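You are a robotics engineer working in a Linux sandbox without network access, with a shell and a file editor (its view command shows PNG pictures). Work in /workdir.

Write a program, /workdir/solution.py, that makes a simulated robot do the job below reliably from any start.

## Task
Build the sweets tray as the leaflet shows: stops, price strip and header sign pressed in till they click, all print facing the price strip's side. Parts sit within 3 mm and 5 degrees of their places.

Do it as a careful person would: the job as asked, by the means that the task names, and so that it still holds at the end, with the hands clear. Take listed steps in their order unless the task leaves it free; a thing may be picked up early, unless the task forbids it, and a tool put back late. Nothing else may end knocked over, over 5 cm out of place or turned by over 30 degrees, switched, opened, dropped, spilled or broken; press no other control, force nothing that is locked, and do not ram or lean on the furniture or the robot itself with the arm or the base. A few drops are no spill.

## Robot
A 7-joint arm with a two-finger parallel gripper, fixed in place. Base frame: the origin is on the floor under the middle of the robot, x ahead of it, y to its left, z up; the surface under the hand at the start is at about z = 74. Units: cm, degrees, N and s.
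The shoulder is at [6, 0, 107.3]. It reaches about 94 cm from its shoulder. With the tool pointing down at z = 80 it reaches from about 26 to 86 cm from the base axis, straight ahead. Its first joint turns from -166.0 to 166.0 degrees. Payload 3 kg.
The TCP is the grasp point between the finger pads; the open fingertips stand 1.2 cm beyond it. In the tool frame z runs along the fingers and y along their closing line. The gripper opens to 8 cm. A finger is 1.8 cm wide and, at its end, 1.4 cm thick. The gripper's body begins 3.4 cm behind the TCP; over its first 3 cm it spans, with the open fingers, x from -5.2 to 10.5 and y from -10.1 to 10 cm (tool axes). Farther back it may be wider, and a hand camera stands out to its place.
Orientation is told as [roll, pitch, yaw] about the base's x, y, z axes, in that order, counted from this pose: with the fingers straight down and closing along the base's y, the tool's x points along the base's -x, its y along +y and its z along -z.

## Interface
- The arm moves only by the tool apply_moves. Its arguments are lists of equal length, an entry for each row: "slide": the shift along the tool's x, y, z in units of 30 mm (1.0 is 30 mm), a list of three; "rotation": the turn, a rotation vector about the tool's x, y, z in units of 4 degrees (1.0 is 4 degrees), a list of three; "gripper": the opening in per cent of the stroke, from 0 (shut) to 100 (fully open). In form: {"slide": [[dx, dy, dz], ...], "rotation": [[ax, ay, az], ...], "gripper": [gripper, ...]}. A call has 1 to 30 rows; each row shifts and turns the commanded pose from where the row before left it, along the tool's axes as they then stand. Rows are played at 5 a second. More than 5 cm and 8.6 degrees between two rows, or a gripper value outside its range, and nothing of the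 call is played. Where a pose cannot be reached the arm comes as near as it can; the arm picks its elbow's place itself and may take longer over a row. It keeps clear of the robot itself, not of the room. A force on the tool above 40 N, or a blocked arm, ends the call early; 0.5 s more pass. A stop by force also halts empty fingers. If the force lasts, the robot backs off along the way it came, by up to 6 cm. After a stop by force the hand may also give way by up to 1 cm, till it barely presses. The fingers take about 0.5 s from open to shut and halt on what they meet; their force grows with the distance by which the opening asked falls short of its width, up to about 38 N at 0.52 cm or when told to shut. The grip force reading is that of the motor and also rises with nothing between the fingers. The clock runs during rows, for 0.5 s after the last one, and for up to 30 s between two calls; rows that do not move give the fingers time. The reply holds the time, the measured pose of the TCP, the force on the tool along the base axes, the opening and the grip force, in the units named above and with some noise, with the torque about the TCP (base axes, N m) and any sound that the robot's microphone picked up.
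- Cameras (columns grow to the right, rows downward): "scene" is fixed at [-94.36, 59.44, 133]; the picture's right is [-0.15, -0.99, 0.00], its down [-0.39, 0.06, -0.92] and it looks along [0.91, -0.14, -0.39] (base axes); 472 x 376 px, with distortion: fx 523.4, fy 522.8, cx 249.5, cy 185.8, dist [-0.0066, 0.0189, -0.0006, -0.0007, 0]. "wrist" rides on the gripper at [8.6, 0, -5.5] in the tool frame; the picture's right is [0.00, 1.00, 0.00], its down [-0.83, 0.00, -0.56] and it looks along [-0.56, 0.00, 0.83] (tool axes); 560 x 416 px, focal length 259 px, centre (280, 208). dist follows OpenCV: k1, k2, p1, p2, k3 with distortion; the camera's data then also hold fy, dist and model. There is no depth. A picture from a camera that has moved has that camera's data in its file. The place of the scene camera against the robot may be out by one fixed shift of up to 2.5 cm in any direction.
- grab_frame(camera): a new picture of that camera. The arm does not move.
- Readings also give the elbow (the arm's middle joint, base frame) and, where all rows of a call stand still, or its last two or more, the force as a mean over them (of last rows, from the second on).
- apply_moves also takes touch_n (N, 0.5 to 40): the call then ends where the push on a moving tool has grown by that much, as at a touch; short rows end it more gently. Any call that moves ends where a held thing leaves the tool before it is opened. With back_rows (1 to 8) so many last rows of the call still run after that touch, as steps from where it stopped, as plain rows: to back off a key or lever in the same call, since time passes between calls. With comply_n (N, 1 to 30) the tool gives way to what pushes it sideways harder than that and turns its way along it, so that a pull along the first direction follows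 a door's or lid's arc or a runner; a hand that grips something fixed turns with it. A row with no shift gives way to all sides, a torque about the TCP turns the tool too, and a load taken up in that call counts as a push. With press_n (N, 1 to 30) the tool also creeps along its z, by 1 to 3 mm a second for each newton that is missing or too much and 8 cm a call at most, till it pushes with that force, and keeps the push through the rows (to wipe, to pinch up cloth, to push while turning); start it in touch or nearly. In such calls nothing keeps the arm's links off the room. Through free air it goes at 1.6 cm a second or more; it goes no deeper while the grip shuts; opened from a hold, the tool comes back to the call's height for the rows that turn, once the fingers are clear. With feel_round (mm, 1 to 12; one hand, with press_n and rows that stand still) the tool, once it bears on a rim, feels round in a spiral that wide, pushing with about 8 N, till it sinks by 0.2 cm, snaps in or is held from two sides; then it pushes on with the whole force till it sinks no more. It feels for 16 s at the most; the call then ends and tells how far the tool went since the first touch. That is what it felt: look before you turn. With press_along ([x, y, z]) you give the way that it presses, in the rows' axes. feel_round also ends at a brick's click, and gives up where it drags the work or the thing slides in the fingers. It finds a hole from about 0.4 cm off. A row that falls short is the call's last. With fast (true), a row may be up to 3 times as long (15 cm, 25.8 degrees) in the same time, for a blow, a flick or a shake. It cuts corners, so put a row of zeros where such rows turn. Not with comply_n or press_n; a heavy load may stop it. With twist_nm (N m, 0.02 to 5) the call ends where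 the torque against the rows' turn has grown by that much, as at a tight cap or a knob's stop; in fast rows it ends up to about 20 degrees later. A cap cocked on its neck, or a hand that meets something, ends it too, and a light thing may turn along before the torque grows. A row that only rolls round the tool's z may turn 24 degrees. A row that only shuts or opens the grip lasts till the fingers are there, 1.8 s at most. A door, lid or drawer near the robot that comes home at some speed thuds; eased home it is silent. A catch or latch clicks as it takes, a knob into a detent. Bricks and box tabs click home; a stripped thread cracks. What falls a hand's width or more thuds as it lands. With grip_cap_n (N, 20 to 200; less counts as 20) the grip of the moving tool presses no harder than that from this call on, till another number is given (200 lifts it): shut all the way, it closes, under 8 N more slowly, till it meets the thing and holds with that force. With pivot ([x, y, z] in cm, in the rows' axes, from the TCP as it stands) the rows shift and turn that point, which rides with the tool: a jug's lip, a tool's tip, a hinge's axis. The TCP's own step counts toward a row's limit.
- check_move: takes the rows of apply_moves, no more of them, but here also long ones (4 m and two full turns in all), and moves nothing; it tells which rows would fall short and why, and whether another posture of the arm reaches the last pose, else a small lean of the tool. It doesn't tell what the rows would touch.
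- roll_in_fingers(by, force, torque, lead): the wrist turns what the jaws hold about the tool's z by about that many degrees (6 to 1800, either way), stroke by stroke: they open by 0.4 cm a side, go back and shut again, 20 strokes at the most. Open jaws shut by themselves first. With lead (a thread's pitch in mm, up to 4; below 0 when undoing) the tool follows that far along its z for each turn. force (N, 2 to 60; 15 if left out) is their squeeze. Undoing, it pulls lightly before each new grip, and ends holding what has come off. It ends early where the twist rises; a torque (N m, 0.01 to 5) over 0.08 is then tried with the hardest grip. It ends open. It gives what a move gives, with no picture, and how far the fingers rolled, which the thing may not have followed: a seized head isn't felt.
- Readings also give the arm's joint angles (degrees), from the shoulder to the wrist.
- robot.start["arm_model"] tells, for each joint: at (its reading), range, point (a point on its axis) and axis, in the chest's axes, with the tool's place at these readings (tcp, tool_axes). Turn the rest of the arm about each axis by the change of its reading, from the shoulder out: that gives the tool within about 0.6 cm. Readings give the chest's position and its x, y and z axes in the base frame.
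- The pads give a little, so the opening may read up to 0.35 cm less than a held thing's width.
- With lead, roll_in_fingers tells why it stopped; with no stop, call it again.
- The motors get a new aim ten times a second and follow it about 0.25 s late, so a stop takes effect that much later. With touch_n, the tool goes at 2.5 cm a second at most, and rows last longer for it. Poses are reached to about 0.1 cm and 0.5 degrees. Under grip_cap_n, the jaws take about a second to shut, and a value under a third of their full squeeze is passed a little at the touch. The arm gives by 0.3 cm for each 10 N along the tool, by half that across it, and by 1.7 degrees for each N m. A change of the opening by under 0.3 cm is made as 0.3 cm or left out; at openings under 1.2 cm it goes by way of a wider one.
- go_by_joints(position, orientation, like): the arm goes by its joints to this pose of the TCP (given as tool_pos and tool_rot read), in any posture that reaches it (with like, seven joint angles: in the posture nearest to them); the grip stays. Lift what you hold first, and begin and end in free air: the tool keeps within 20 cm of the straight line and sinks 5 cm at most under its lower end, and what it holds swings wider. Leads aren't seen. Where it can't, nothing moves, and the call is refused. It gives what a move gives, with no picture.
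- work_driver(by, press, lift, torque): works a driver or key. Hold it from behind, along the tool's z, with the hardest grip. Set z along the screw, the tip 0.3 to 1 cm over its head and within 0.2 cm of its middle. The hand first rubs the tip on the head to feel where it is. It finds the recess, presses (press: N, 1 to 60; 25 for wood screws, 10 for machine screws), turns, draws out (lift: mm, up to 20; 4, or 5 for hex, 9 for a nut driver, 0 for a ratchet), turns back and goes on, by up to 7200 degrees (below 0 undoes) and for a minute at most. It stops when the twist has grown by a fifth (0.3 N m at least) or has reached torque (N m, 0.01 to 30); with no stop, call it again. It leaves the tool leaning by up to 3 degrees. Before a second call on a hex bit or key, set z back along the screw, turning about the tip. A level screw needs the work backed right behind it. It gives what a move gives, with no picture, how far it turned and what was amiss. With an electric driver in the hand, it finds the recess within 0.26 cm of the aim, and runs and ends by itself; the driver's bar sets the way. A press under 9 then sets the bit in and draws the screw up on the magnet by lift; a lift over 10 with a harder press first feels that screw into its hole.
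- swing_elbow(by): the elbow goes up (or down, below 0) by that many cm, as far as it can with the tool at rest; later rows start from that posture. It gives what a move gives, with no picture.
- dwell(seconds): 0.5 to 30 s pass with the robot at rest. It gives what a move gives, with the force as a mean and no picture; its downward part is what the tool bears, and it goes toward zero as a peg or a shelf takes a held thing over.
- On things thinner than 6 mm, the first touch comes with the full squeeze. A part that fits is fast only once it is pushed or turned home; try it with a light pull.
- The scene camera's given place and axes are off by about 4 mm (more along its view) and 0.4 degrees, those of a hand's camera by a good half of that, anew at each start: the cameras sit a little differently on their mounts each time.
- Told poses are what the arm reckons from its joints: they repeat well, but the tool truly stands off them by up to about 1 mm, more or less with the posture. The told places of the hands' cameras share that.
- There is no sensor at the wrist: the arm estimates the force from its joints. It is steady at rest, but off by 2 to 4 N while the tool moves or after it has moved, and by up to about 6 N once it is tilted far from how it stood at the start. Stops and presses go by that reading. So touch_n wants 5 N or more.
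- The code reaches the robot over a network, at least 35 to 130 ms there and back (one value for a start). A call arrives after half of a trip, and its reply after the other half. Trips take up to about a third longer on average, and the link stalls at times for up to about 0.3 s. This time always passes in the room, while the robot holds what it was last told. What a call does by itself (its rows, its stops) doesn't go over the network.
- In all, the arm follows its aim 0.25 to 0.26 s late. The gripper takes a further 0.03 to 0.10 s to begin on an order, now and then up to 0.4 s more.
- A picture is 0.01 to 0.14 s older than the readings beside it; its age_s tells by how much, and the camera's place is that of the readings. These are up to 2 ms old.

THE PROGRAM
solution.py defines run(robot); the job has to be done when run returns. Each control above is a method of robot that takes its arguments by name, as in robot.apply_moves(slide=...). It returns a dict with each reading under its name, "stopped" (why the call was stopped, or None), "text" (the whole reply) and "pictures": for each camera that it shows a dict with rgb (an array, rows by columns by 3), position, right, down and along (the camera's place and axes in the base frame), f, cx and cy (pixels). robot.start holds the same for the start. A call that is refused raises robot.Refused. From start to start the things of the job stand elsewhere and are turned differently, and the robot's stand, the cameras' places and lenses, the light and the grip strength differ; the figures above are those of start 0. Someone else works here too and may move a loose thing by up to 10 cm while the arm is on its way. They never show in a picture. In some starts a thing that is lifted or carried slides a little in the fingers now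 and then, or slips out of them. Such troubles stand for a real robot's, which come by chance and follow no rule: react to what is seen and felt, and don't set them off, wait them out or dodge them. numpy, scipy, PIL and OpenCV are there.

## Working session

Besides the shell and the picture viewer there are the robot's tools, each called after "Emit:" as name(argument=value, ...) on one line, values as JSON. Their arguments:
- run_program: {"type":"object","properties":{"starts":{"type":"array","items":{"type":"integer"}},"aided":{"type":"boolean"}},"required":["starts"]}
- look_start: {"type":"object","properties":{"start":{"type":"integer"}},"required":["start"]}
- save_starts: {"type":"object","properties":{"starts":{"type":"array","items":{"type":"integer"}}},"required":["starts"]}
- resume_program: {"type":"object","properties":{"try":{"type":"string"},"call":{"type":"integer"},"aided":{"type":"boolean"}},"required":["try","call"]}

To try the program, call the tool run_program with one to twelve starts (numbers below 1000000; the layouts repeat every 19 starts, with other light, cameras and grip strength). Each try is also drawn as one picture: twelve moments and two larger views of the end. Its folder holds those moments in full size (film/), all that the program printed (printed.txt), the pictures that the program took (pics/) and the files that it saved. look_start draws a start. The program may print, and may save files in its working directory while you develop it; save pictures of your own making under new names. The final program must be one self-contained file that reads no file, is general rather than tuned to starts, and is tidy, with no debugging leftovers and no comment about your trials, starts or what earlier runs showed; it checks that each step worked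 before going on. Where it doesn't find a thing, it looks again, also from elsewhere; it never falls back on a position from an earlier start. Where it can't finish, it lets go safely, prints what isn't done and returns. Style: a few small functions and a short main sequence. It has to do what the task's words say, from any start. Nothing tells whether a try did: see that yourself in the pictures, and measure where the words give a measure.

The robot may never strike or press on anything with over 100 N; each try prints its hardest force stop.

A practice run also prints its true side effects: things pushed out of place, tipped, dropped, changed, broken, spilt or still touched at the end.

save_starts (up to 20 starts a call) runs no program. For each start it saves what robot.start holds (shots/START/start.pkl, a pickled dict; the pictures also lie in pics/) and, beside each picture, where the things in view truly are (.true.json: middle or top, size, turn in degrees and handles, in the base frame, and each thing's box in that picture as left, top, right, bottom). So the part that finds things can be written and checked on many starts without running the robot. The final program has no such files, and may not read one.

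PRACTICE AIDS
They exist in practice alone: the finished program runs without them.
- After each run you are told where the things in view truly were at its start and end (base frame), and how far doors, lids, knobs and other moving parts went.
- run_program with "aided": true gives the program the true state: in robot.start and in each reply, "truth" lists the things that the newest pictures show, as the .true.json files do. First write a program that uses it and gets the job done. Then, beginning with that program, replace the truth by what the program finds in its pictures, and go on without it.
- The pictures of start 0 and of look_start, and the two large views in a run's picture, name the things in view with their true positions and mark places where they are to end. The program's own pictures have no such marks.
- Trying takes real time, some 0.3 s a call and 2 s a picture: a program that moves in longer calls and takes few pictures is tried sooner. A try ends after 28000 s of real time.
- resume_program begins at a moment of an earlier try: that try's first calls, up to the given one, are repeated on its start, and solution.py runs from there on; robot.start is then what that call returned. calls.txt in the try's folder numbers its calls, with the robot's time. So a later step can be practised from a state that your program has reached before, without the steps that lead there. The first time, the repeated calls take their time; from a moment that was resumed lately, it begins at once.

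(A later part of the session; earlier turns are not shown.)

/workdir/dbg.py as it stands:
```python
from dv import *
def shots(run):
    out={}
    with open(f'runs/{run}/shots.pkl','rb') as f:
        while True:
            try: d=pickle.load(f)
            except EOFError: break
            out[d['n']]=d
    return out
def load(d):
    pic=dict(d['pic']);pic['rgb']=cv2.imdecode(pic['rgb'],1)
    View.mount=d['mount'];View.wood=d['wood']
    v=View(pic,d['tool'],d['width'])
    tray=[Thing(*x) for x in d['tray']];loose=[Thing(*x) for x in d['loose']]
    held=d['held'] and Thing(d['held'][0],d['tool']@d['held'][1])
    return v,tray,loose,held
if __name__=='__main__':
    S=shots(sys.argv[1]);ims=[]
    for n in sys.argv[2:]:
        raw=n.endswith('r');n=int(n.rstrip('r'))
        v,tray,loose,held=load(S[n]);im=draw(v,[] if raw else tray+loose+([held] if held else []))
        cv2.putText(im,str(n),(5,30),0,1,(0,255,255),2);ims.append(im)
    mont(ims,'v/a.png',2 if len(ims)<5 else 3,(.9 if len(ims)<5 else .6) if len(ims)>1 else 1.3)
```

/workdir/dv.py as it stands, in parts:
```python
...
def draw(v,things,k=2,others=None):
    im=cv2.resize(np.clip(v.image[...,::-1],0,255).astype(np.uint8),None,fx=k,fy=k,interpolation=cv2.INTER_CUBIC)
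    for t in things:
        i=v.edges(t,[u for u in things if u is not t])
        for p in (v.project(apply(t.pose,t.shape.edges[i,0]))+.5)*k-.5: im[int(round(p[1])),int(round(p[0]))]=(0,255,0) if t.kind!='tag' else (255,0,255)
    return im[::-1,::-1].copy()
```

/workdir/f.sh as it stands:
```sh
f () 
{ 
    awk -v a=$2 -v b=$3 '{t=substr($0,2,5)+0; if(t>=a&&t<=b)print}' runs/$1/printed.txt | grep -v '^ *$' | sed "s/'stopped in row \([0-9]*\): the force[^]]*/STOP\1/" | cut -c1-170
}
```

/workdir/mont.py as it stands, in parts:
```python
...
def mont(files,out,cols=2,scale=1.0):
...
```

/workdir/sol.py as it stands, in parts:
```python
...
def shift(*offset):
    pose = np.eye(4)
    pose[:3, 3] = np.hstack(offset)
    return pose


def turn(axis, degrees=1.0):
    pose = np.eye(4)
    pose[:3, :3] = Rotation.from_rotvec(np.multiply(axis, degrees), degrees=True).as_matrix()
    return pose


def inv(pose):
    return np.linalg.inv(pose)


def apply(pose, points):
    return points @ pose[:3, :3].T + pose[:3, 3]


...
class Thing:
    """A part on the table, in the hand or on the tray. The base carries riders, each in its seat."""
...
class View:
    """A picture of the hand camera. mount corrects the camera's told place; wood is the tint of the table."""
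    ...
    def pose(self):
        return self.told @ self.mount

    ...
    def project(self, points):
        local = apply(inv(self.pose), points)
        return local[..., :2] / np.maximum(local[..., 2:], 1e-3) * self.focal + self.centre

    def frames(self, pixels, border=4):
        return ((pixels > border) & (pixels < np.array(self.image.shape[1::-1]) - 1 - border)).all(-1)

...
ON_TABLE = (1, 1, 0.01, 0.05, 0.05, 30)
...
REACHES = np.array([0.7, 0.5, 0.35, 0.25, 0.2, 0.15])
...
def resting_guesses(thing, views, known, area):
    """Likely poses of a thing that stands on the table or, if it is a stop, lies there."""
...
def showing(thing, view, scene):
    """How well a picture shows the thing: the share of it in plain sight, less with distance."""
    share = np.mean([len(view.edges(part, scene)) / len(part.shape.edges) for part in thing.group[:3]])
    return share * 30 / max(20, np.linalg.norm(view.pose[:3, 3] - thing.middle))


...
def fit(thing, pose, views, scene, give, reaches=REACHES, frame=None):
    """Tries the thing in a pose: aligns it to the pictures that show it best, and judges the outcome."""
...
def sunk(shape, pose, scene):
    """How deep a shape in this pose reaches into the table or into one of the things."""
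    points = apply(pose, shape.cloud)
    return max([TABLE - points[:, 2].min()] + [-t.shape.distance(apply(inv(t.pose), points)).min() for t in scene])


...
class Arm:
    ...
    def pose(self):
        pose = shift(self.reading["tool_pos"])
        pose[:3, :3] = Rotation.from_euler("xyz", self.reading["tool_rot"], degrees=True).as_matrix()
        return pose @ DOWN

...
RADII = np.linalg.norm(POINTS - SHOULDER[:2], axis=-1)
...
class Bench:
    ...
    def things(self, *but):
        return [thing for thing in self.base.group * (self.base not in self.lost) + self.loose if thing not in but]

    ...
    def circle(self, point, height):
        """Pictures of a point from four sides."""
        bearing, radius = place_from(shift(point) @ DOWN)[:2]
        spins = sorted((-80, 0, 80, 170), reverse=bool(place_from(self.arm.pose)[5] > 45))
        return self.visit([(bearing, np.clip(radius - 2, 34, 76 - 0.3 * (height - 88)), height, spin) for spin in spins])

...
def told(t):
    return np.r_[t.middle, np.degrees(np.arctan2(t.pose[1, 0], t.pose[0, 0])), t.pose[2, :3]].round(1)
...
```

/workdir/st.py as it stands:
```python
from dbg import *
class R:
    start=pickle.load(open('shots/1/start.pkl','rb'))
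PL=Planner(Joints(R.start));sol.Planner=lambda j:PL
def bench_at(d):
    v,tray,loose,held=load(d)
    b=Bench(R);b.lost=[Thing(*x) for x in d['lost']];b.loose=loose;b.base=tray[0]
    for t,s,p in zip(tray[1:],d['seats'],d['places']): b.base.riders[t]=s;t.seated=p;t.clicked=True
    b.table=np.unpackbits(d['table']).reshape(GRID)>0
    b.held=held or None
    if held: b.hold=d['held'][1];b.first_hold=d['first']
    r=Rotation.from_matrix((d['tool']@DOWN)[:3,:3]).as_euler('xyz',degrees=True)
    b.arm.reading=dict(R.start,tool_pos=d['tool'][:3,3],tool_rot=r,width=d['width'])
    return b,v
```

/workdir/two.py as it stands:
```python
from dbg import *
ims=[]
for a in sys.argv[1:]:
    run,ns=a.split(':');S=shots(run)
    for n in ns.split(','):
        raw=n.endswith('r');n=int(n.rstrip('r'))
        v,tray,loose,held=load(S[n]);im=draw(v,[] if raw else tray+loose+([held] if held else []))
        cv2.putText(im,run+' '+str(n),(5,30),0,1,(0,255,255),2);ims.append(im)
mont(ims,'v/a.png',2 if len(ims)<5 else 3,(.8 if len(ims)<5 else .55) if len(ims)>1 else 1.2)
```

View /workdir/v/a.png

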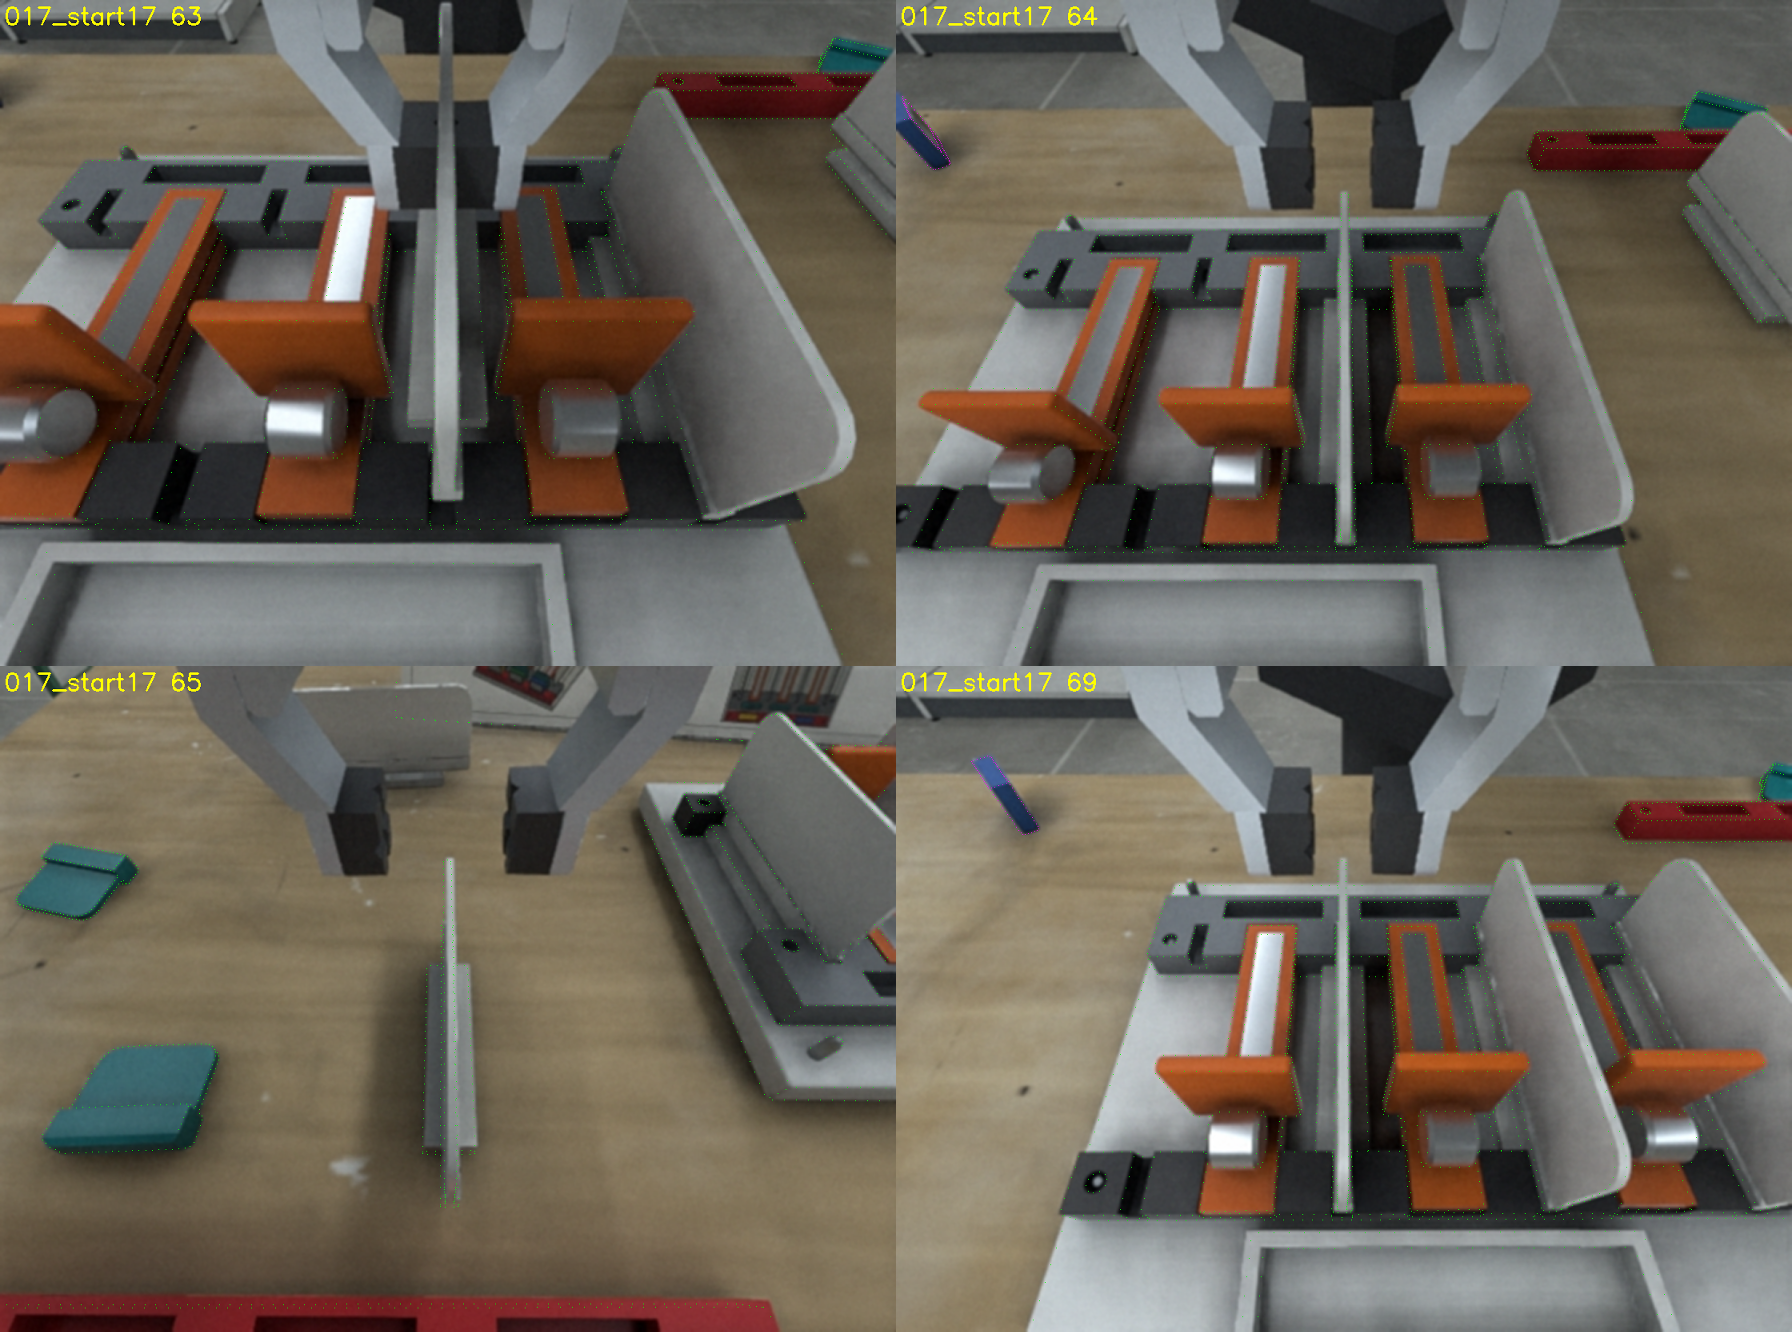

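```bash
cd /workdir && export OMP_NUM_THREADS=1 OPENBLAS_NUM_THREADS=1; . ./f.sh; grep -hE "divider|leaflet|mount" runs/017_start17/printed.txt | cut -c1-170 | head -40; grep divider runs/017_start17/track.txt | awk '$5<0.85 || $6<0.6' | head -20; python - <<'EOF'
from st import *
S=shots('017_start17');b,v=bench_at(S[69])
for t in b.loose+b.lost:
    if t.kind in('divider','leaflet','carton'): print(t.name,told(t), t in b.lost)
EOF
```

```text
[   37 p12]   detect leaflet 8 [2.15 0.86 0.63]
[   37 p12]   found leaflet [ 64.6  71.4  88.3 -52.6   0.   -0.    1. ] None 
[   37 p12]   detect divider 7 [2.42 0.97 0.6 ]
[   37 p12]   found divider [ 26.2  71.8  77.1 125.5  -0.   -0.    1. ] None err [-0.2  0.1  0. ] tilt 0/0
[   37 p12]   detect divider 8 [2.36 0.93 0.52]
[   37 p12]   found divider [ 25.5  56.4  77.1 135.8  -0.    0.    1. ] None err [-0.2 -0.1  0. ] tilt 0/0
[   37 p12]   detect divider 8 [2.5  0.95 0.55]
[   37 p12]   found divider [ 25.   62.8  77.1 136.4  -0.    0.    1. ] None err [-0.3  0.1  0. ] tilt 0/0
[   37 p12]   detect divider 8 [1.91 0.92 0.24]
[   37 p12]   found divider [ 77.6  56.5  77.1 137.5  -0.    0.    1. ] None err [ 39.8 -19.2   0. ] tilt 0/0
[   72 p16] mount [-0.   -0.06  0.36] [-0.    0.07  0.18]
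[  320 p54] MOVE divider [ 26.3  71.8  77.1 125.6  -0.   -0.    1. ] cost 3.6 grip [0.  0.  5.3] 0.3 lean 0 skew (0, 0) ('divider', -10.5, 0.4, 0)
[  355 p59]   check divider [-0.01 -0.    0.02 -0.    0.02  0.02] [2.59 0.8  0.8 ] [2.59 0.8  0.8 ]
[  355 p59] MOVE divider [ 25.2  62.8  77.1 136.6  -0.   -0.    1. ] cost 3.6 grip [0.  0.  5.3] 0.3 lean 0 skew (0, 0) ('divider', -3.5, 0.4, 0)
[  393 p64]   check divider [ 0.01 -0.01  0.02 -0.   -0.    0.17] [2.64 0.82 0.83] [2.61 0.79 0.83]
[  393 p64] MOVE divider [ 25.5  56.5  77.1 135.8  -0.    0.    1. ] cost 3.6 grip [0.  0.  5.3] 0.3 lean 0 skew (0, 0) ('divider', 3.5, 0.4, 0)
[  429 p69]   check divider [-0.01  0.    0.02 -0.    0.01 -0.12] [2.55 0.84 0.73] [2.54 0.82 0.73]
[  429 p69] TROUBLE no way to bring the divider to its seat []
[  429 p69] TROUBLE no way to bring the divider to its seat []
[  429 p69] TROUBLE no way to bring the divider to its seat []
[  429 p69] TROUBLE no way to bring the divider to its seat []
[  429 p69] TROUBLE no way to bring the divider to its seat []
[  429 p69] TROUBLE no way to bring the divider to its seat []
[  429 p69] TROUBLE no way to bring the divider to its seat []
[  429 p69] TROUBLE no way to bring the divider to its seat []
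[  429 p69] TROUBLE no way to bring the divider to its seat []
Stopped: no way to bring the divider to its seat. Not set in: ['divider', 'stop', 'stop', 'stop', 'strip', 'yellow tag', 'green tag', 'blue tag', 'header']. Not clicked: 
55 divider 1 0.71 0.77 0.74 0.11 0.2 err [0.  0.1 0. ] tilt 0/0
55 divider 0 0.51 0.63 0.79 0.10 0.2 err [-0.1  0.1  0. ] tilt 0/0
56 divider 1 0.60 0.70 0.71 0.03 0.0 err [0.  0.1 0. ] tilt 0/0
56 divider 0 0.40 0.47 0.85 0.04 0.0 err [-0.1  0.1  0. ] tilt 0/0
60 divider 0 0.61 0.79 0.76 0.07 0.0 err [-0.1  0.1  0. ] tilt 0/0
60 divider 1 0.71 0.82 0.69 0.07 0.1 err [-0.1  0.1  0. ] tilt 0/0
61 divider 0 0.50 0.49 0.73 0.06 0.1 err [-0.1  0.1  0. ] tilt 0/0
61 divider 1 0.60 0.72 0.74 0.01 0.0 err [-0.1  0.1  0. ] tilt 0/0
65 divider 1 0.71 0.73 0.68 0.19 0.2 err [-0.1  0.1  0. ] tilt 0/0
66 divider 1 0.60 0.72 0.66 0.04 0.0 err [-0.1  0.1  0. ] tilt 0/0
leaflet [ 64.6  71.4  88.3 -52.6   0.   -0.    1. ] False
carton [108.8  31.   78.8 -52.6   0.    0.    1. ] False
divider [ 77.5  56.4  77.1 136.1  -0.    0.    1. ] False
```

```bash
cd /workdir && export OMP_NUM_THREADS=1 OPENBLAS_NUM_THREADS=1; cat tsurv.py; cat > t12.py <<'EOF'
from st import *
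S=shots('017_start17');b,v=bench_at(S[13])
views=[load(S[n])[0] for n in range(1,13)]
View.wood=S[13]['wood'];View.mount=np.eye(4)
fake=[t for t in b.loose if t.kind=='divider'][-1]
known=b.things(fake);t=Thing('divider')
area=b.table&(RADII<100)
for p in resting_guesses(t,views,known,area)+[shift(37.8,75.7,74)@turn(Z,47)]:
    f=fit(t,p,views,known,ON_TABLE,REACHES*1.3);t.pose=f.pose;print(told(t),np.array(f[:3]),round(sunk(t.shape,f.pose,known),2),[round(showing(t,v,known+[t]),2) for v in views])
ims=[draw(views[k],b.things()+[t]) for k in (0,1,2,9,10,11)]
mont(ims,'v/a.png',3,.55)
EOF
python t12.py
```

```text
from dbg import *
class R:
    start=pickle.load(open('shots/1/start.pkl','rb'))
PL=Planner(Joints(R.start));sol.Planner=lambda j:PL
for run in sys.argv[1:]:
    S=shots(run);n0=min(n for n in S if S[n]['tray'] and S[n]['tray'][0][1] is not None)
    V=[load(S[n])[0] for n in range(1,n0+4)];View.mount=np.eye(4)
    b=Bench(R);b.overview=lambda *a:V[:-4];b.circle=lambda *a:V[-4:];DEV['truth']=[t for n in range(1,n0) for t in S[n]['truth']]
    t0=time.time();b.survey();print(run,n0,round(time.time()-t0),[t.name for t in b.lost],[wrong(t) for t in b.things()])
[ 78.8  57.7  77.1 141.1  -0.   -0.    1. ] [1.81 0.91 0.22] 0.0 [np.float64(0.0), np.float64(0.0), np.float64(0.05), np.float64(0.02), np.float64(0.0), np.float64(0.0), np.float64(0.0), np.float64(0.0), np.float64(0.03), np.float64(0.23), np.float64(0.0), np.float64(0.0)]
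[  39.2   77.3   77.1 -153.4   -0.    -0.     1. ] [1.89 0.67 0.34] 0.0 [np.float64(0.0), np.float64(0.0), np.float64(0.0), np.float64(0.2), np.float64(0.22), np.float64(0.07), np.float64(0.27), np.float64(0.29), np.float64(0.19), np.float64(0.0), np.float64(0.0), np.float64(0.0)]
[ 78.4  57.3  77.1 -41.4   0.   -0.    1. ] [1.78 0.89 0.18] 0.0 [np.float64(0.0), np.float64(0.0), np.float64(0.07), np.float64(0.01), np.float64(0.0), np.float64(0.0), np.float64(0.0), np.float64(0.0), np.float64(0.02), np.float64(0.22), np.float64(0.0), np.float64(0.0)]
[ 77.6  56.5  77.1 137.5  -0.    0.    1. ] [1.91 0.92 0.24] 0.15 [np.float64(0.0), np.float64(0.0), np.float64(0.09), np.float64(0.01), np.float64(0.0), np.float64(0.0), np.float64(0.0), np.float64(0.0), np.float64(0.01), np.float64(0.19), np.float64(0.0), np.float64(0.0)]
[  38.2   79.2   77.1 -145.7   -0.    -0.     1. ] [1.7  0.63 0.25] 0.0 [np.float64(0.0), np.float64(0.0), np.float64(0.0), np.float64(0.18), np.float64(0.19), np.float64(0.09), np.float64(0.27), np.float64(0.28), np.float64(0.15), np.float64(0.0), np.float64(0.0), np.float64(0.0)]
[ 77.6  56.5  77.1 -42.5   0.   -0.    1. ] [1.91 0.91 0.24] 0.15 [np.float64(0.0), np.float64(0.0), np.float64(0.09), np.float64(0.01), np.float64(0.0), np.float64(0.0), np.float64(0.0), np.float64(0.0), np.float64(0.01), np.float64(0.19), np.float64(0.0), np.float64(0.0)]
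[39.1 78.2 77.1 31.8  0.  -0.   1. ] [1.75 0.64 0.29] -0.0 [np.float64(0.0), np.float64(0.0), np.float64(0.0), np.float64(0.2), np.float64(0.19), np.float64(0.07), np.float64(0.27), np.float64(0.28), np.float64(0.17), np.float64(0.0), np.float64(0.0), np.float64(0.0)]
[38.2 79.2 77.1 34.4  0.   0.   1. ] [1.73 0.64 0.25] 0.0 [np.float64(0.0), np.float64(0.0), np.float64(0.0), np.float64(0.18), np.float64(0.19), np.float64(0.09), np.float64(0.27), np.float64(0.28), np.float64(0.15), np.float64(0.0), np.float64(0.0), np.float64(0.0)]
[37.5 75.8 77.1 46.8  0.  -0.   1. ] [2.4  0.76 0.65] -0.0 [np.float64(0.0), np.float64(0.0), np.float64(0.0), np.float64(0.19), np.float64(0.2), np.float64(0.1), np.float64(0.26), np.float64(0.29), np.float64(0.17), np.float64(0.0), np.float64(0.0), np.float64(0.0)]
```

View /workdir/v/a.png

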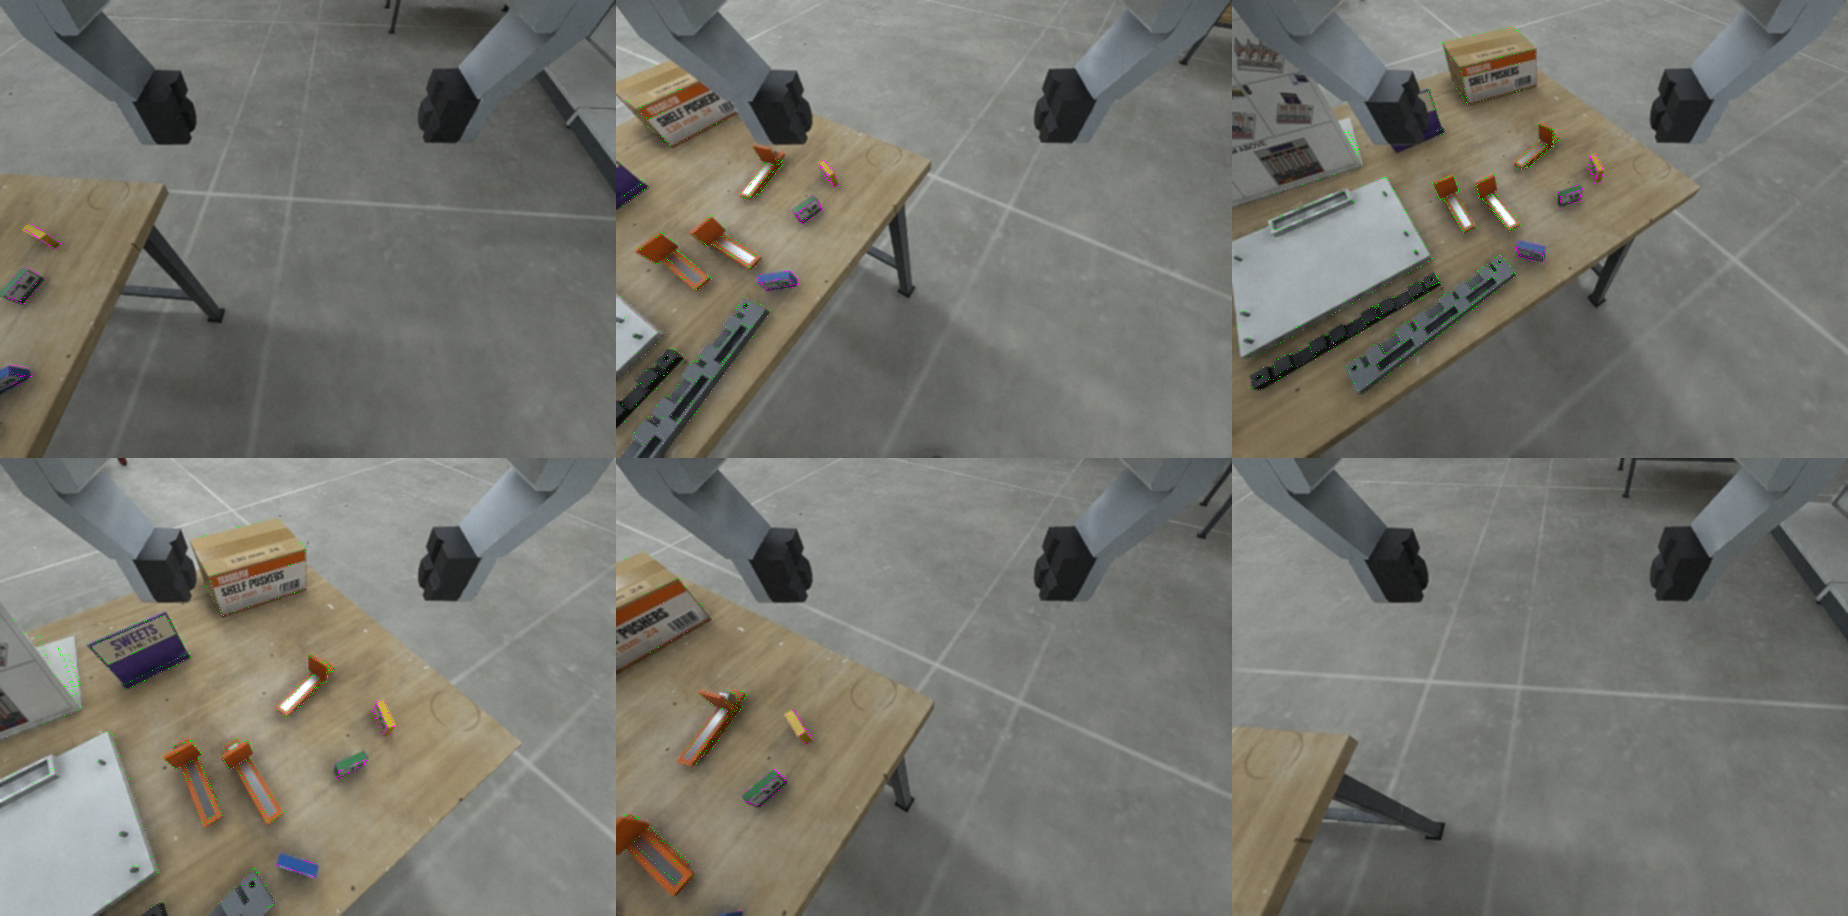

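```bash
cd /workdir && export OMP_NUM_THREADS=1 OPENBLAS_NUM_THREADS=1; cat > t13.py <<'EOF'
from st import *
ims=[]
for run in ('017_start17','017_start3','017_start8'):
    S=shots(run);b,v=bench_at(S[17])
    L=[t for t in b.loose if t.kind=='leaflet'][0]
    views=[load(S[n])[0] for n in range(1,17)];View.mount=S[17]['mount']
    for sx in (-1,1):
        c=apply(L.pose,np.array([sx*21,8,0.]))
        v=max((v for v in views if v.frames(v.project(c),40)),key=lambda v:sx*apply(inv(L.pose),v.pose[:3,3])[0]-.3*np.linalg.norm(v.pose[:3,3]-c))
        im=cv2.resize(np.clip(v.image[...,::-1],0,255).astype(np.uint8),None,fx=4,fy=4,interpolation=cv2.INTER_CUBIC)
        for y in range(-2,22,2):
            for x in (19,21.2,23):
                p=(v.project(apply(L.pose,np.array([sx*x,y,.3])))+.5)*4
                cv2.circle(im,tuple(p.astype(int)),2,(0,0,255) if y%10==0 else (0,255,0),-1)
        p=((v.project(c)+.5)*4).astype(int);im=np.pad(im,((300,300),(300,300),(0,0)))
        ims.append(im[p[1]:p[1]+600,p[0]:p[0]+600][::-1,::-1].copy())
mont(ims,'v/a.png',3,1)
EOF
python t13.py
```

```text
(no output)
```

View /workdir/v/a.png

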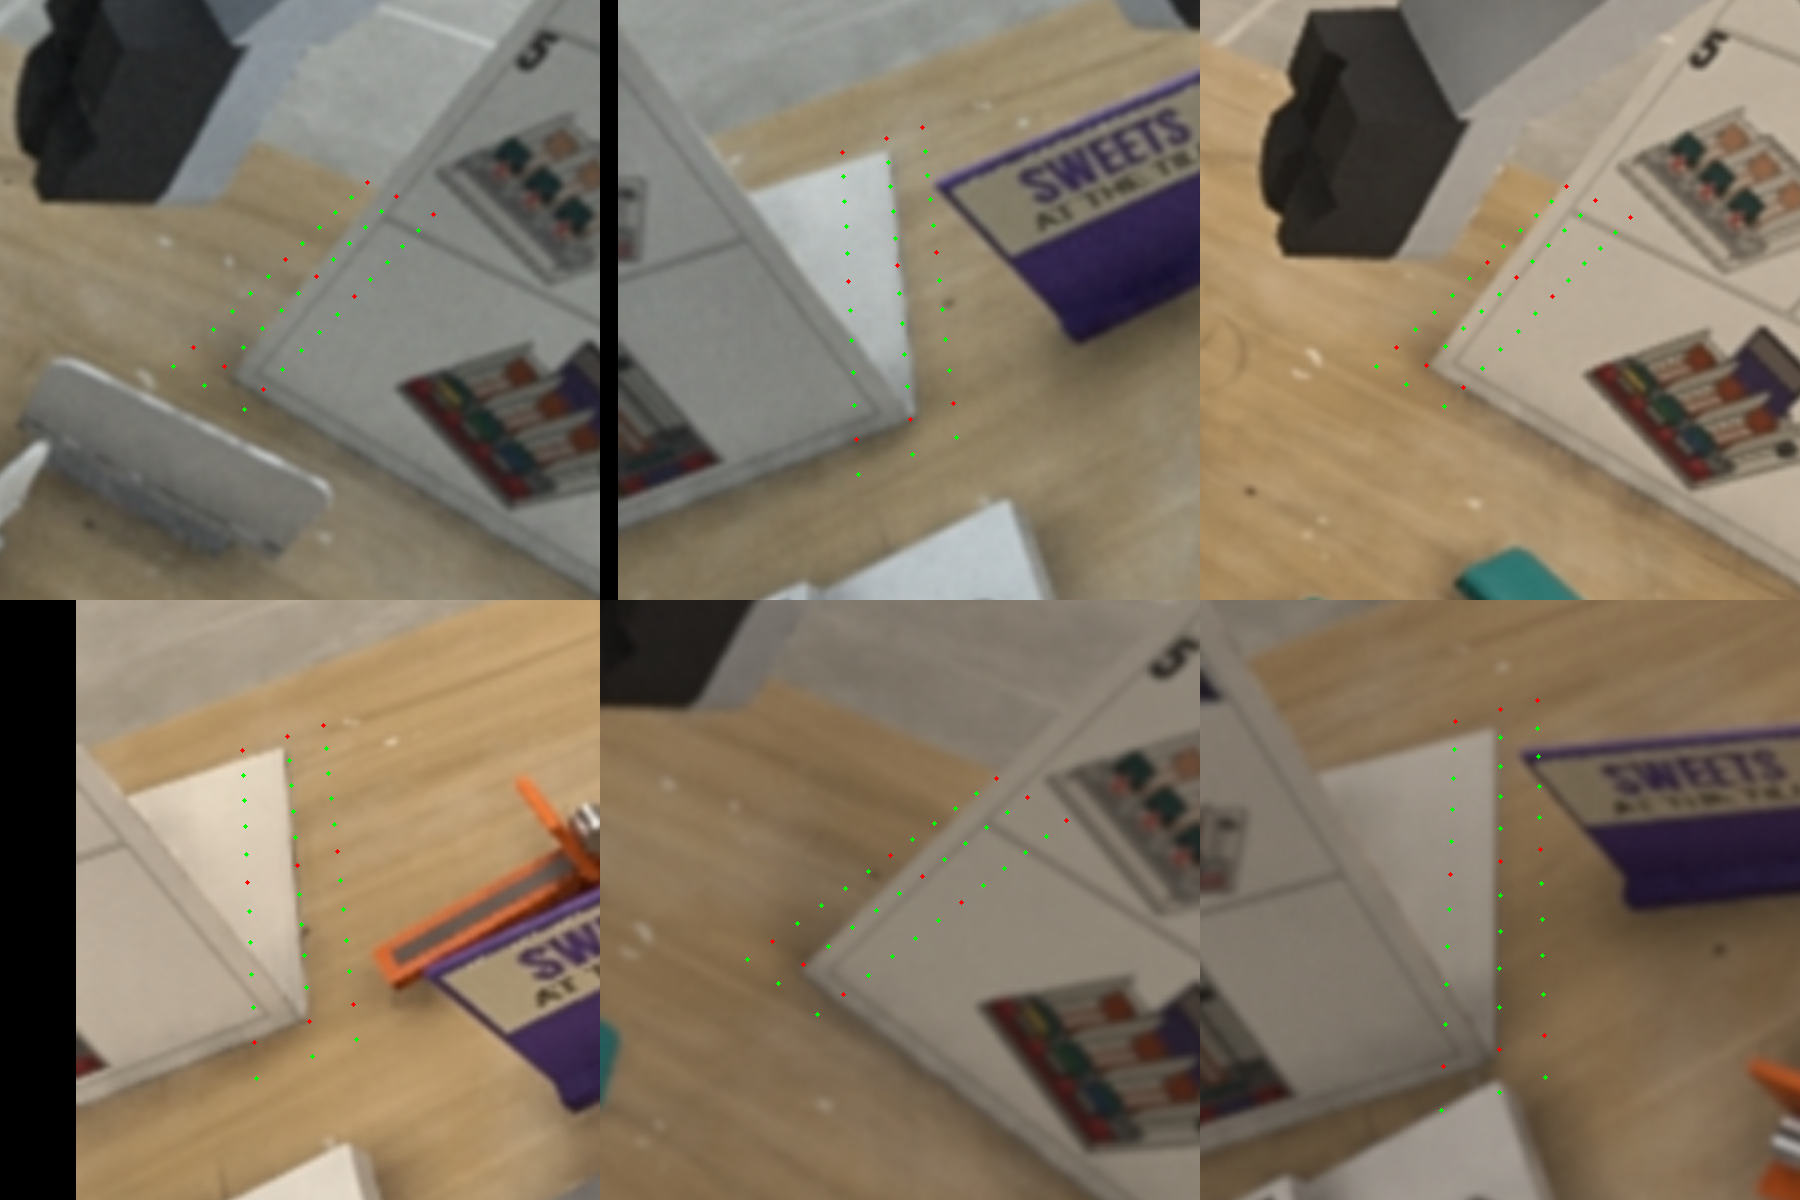

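```bash
cd /workdir && . ./f.sh; f 017_start32 76 135 | grep -v travel; echo ...;  f 017_start32 290 580 | grep -v travel
```

```text
[   78 p16] mount [ 0.1   0.23 -0.35] [-0.17  0.07  0.03]
[   78 p16] MOVE wide rail [ 45.6  22.7  74.8 -31.2  -0.   -0.    1. ] cost 6.0 grip [2.2 0.  2. ] 4.1 lean 0 skew (0, 0) ('wide rail', 0, -6.15, 0)
[   95 p17] TROUBLE the hand met something on its way to the wide rail ["stopped in row 17: the force on the tool changed by as much as was asked; the commanded pose now 
[   98 p17] MOVE wide rail [ 45.6  22.7  74.8 -31.2  -0.   -0.    1. ] cost 5.9 grip [2.2 0.  2. ] 4.1 lean 0 skew (0, 0) ('wide rail', 0, -6.15, 0)
[  108 p18]   see wide rail show 0.90 paint 0.23 edges 0.18 moved 0.15 0.6 True err [ 3.2 -5.7  0. ] tilt 0/0
[  108 p18] LOST wide rail
[  108 p18] TROUBLE the wide rail is not where it was []
[  130 p22]   detect wide rail 14 [2.79 0.94 0.85]
[  130 p22]   found wide rail [ 42.3  28.2  74.8 -30.4  -0.    0.    1. ] None err [-0.1 -0.1  0. ] tilt 0/0
[  130 p22] LOST wide rail
...
[  292 p46]   check pusher [ 0.02  0.02  0.04 -0.02  0.01 -0.19] [2.71 0.91 0.81] [2.11 0.7  0.44]
[  292 p46] MOVE header [ 75.2  23.6  79.2 -77.1   0.    0.    1. ] cost 3.6 grip [0.  0.  9.4] 0.42 lean 0 skew (0, 0) ('clear', array([0., 0., 1.]))
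[  302 p47]   see pusher show 0.64 paint 0.63 edges 0.40 moved 0.24 2.9 False err [-5.  -3.4  0. ] tilt 0/0
[  306 p48]   see pusher show 0.71 paint 0.62 edges 0.47 moved 0.25 3.7 False err [-5.  -3.4 -0.1] tilt 0/0
[  308 p48]   gripped 0.38 0.42 34.4 [-1.5, 0.6, -0.5] [-0.02  0.08 -0.16 -0.19  0.1  -0.  ]
[  315 p49]   in hand [ 0.07 -0.04  0.06 -0.    0.23 -0.  ] [3.41 0.77 0.82]  w 0.38 
[  318 p49]   set down False [-0.4, -1.2, 0.5] -0.05
[  321 p49]   found header [77.5 -6.  79.2  0.   0.   0.   1. ] None 
[  321 p50] MOVE pusher [ 83.6  27.2  76.9 -55.7   0.   -0.    1. ] cost 6.1 grip [ 0.  -3.   1.9] 2.4 lean 0 skew (0, 0) ('pusher', 7.0, 0.4, 0)
[  326 p51]   see pusher show 0.47 paint 0.61 edges 0.34 moved 0.05 0.4 True err [-5.  -3.4 -0.1] tilt 0/0
[  326 p51] LOST pusher
[  326 p51] TROUBLE the pusher is not where it was []
[  347 p55]   detect pusher 19 [2.58 0.86 0.71]
[  347 p55]   found pusher [ 88.5  30.5  76.9 123.5  -0.   -0.    1. ] None err [-0.1 -0.1  0. ] tilt 0/0
[  347 p55] LOST pusher
[  367 p59]   detect pusher 21 [2.66 0.89 0.77]
[  367 p59]   found pusher [ 88.6  30.5  76.8 123.6   0.   -0.    1. ] None err [ 0.  -0.1 -0.1] tilt 0/0
[  367 p59] MOVE pusher [ 88.6  30.5  76.8 123.6   0.   -0.    1. ] cost 11.1 grip [0.  5.6 1.9] 2.4 lean 16 skew (0, 0) ('stage', array([0., 0., 1.]))
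[  383 p61]   gripped 2.32 2.4 33.8 [-1.0, -0.7, -0.7] [ 0.07  0.05 -0.04  0.   -0.07 -0.  ]
[  391 p62]   in hand [-0.01 -0.03 -0.04 -0.05  0.21  0.03] [3.23 0.81 0.71]  w 2.32 err [ 0.1  0.  -0.2] tilt 0/0
[  395 p62]   set down False [-1.6, 0.3, -0.6] -0.09
[  398 p62]   found pusher [72.  21.5 76.9 45.   0.   0.   1. ] None err [ 0.1  0.  -2.7] tilt 0/0
[  398 p63] MOVE pusher [71.9 21.5 76.9 44.8  0.   0.   1. ] cost 3.6 grip [0.   3.   5.15] 0.54 lean 0 skew (0, 0) ('pusher', 7.0, 0.4, 0)
[  412 p65]   gripped 0.55 0.54 34.0 [-0.5, -1.3, 1.8] [ 0.06 -0.03 -0.06  0.3  -0.1  -0.28]
[  419 p66]   in hand [-0.02 -0.09  0.01  0.18 -0.2   0.14] [3.63 0.93 0.85]  w 0.55 err [ 0.  -0.1  0. ] tilt 0/0
[  421 p67]   in hand [-0.04 -0.09 -0.03  0.27 -0.39  0.14] [3.6  0.92 0.84]  w 0.55 err [-0.1  0.   0. ] tilt 0/0
[  421 p67]   aimed [ 0.09  0.04  0.02 -0.1  -0.49  0.05]
[  425 p67]   inserted left 0.04 False [-0.02  0.    0.05 -0.2  -0.49  0.05] [-0.8, -1.1, 4.8] []
[  429 p68]   check pusher [-0.05  0.03  0.03 -0.04 -0.01  0.37] [2.68 0.87 0.81] [2.12 0.7  0.45]
[  429 p68] MOVE divider [ 25.3  76.9  77.1 144.8  -0.   -0.    1. ] cost 3.6 grip [0.  0.  5.3] 0.3 lean 0 skew (0, 0) ('divider', -10.5, 0.4, 0)
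[  443 p70]   gripped 0.26 0.3 34.0 [0.8, -2.0, -1.0] [-0.03  0.15  0.03 -0.01  0.   -0.13]
[  452 p71]   in hand [ 0.1  -0.02 -0.2   0.01 -3.76 -0.09] [2.09 0.95 0.54] ('SLID', array([2.11, 0.97, 0.7 ])) w 0.26 err [0.  0.1 0.2] tilt 4/0
[  458 p72]   in hand [ 0.01 -0.   -0.01 -0.1   0.27  0.16] [2.34 0.97 0.65]  w 0.26 err [0.1 0.1 0.2] tilt 0/4
[  458 p72]   aimed [ 0.03  0.07 -0.02  0.08 -0.08 -0.17]
[  462 p72]   inserted left 0.31 False [-0.03  0.09  0.31 -0.32 -0.08 -0.17] [0.8, -0.7, 11.6] []
[  467 p73]   check divider [-0.02 -0.04  0.01 -0.   -0.02 -0.07] [2.56 0.96 0.61] [2.58 0.97 0.61]
[  467 p73] MOVE divider [ 35.2  59.   77.1 130.3  -0.    0.    1. ] cost 3.6 grip [0.  0.  5.3] 0.3 lean 0 skew (0, 0) ('divider', -3.5, 0.4, 0)
[  484 p75]   gripped 0.26 0.3 34.1 [0.2, -1.6, 0.1] [-0.06  0.03 -0.04 -0.21 -0.2   0.24]
[  495 p76]   in hand [-0.07 -0.02 -0.04  0.02 -0.54  0.02] [1.97 0.83 0.54]  w 0.26 err [0.  0.  0.1] tilt 0/0
[  500 p77]   in hand [ 0.28 -0.03 -0.46  0.14 -6.38  0.19] [2.25 0.82 0.54] ('SLID', array([2.3 , 0.75, 0.69])) w 0.26 err [0.1 0.1 0.5] tilt 6/0
[  500 p77]   aimed [-0.08 -0.4   0.47 -6.01  0.14 -0.2 ]
[  504 p77]   inserted left 0.52 True [-0.01 -0.03  0.52 -6.41  0.14 -0.2 ] [-0.6, 0.8, 0.8] ["stopped in row 15: the force on the tool changed by as much as was asked; t
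[  522 p77]   feel round [-9.1, 0.1, 8.2] []
[  522 p77]   then left 0.5
[  527 p78]   check divider [ 0.05  0.09  0.02 -0.01  0.04  0.17] [2.51 0.81 0.71] [2.51 0.81 0.71]
[  527 p78] LOST divider
[  543 p82]   detect divider 12 [2.55 0.87 0.7 ]
[  543 p82]   found divider [ 52.   42.9  78.9 -45.    0.    0.    1. ] ('divider', -3.5, 0.4, 0) err [-0.2 -0.1  0. ] tilt 0/0
[  543 p82] MOVE divider [ 30.3  65.6  77.1 168.8  -0.   -0.    1. ] cost 3.6 grip [0.  0.  5.3] 0.3 lean 0 skew (0, 0) ('divider', 3.5, 0.4, 0)
[  561 p84]   gripped 0.26 0.3 34.2 [0.4, 0.1, 0.2] [-0.02  0.02 -0.01 -0.11 -0.1  -0.3 ]
[  571 p85]   in hand [-0.12 -0.02 -0.08  0.03 -0.22  0.  ] [1.99 0.93 0.51] ('SLID', array([2.15, 0.93, 0.73])) w 0.26 err [0.  0.  0.1] tilt 0/0
[  576 p86]   in hand [ 0.01 -0.03 -0.02  0.08  0.11  0.09] [2.38 0.79 0.76]  w 0.26 err [0.  0.  0.1] tilt 0/0
[  576 p86]   aimed [-0.03 -0.07  0.01 -0.14  0.01 -0.  ]
[  580 p86]   inserted left 0.1 False [ 0.06  0.13  0.1  -0.14  0.01 -0.  ] [-1.2, -4.0, 8.0] []
```

```bash
cd /workdir && export OMP_NUM_THREADS=1; cat t9.py; python two.py 017_start32:71,77 017_start11:45 017_start1:67
```

```text
from st import *
import re
rng=np.random.default_rng(0);sol.log=lambda *a:None
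res={}
for run in sys.argv[2:]:
    S=shots(run)
    for n,d in S.items():
        if not d['held']: continue
        DEV['truth']=d['truth']
        b,v=bench_at(d);f0=b.first_hold;t0=time.time();b.watch_load(v);h=b.hold
        if b.first_hold is not f0 or not b.sure: print(run,n,b.held.name,'SLID',offset(d['tool']@f0,b.held.pose,d['tool']),b.sure,wrong(b.held),round(time.time()-t0,1))
        if sys.argv[1]=='s' and b.held.kind=='divider':
            dz=rng.choice([.3,.5,.8,1.2]);b.first_hold=inv(d['tool'])@shift(0,0,dz)@d['tool']@h;b.watch_load(v)
            res.setdefault(dz,[]).append(round((d['tool']@(b.hold-h))[2,3],1))
print(res)
```

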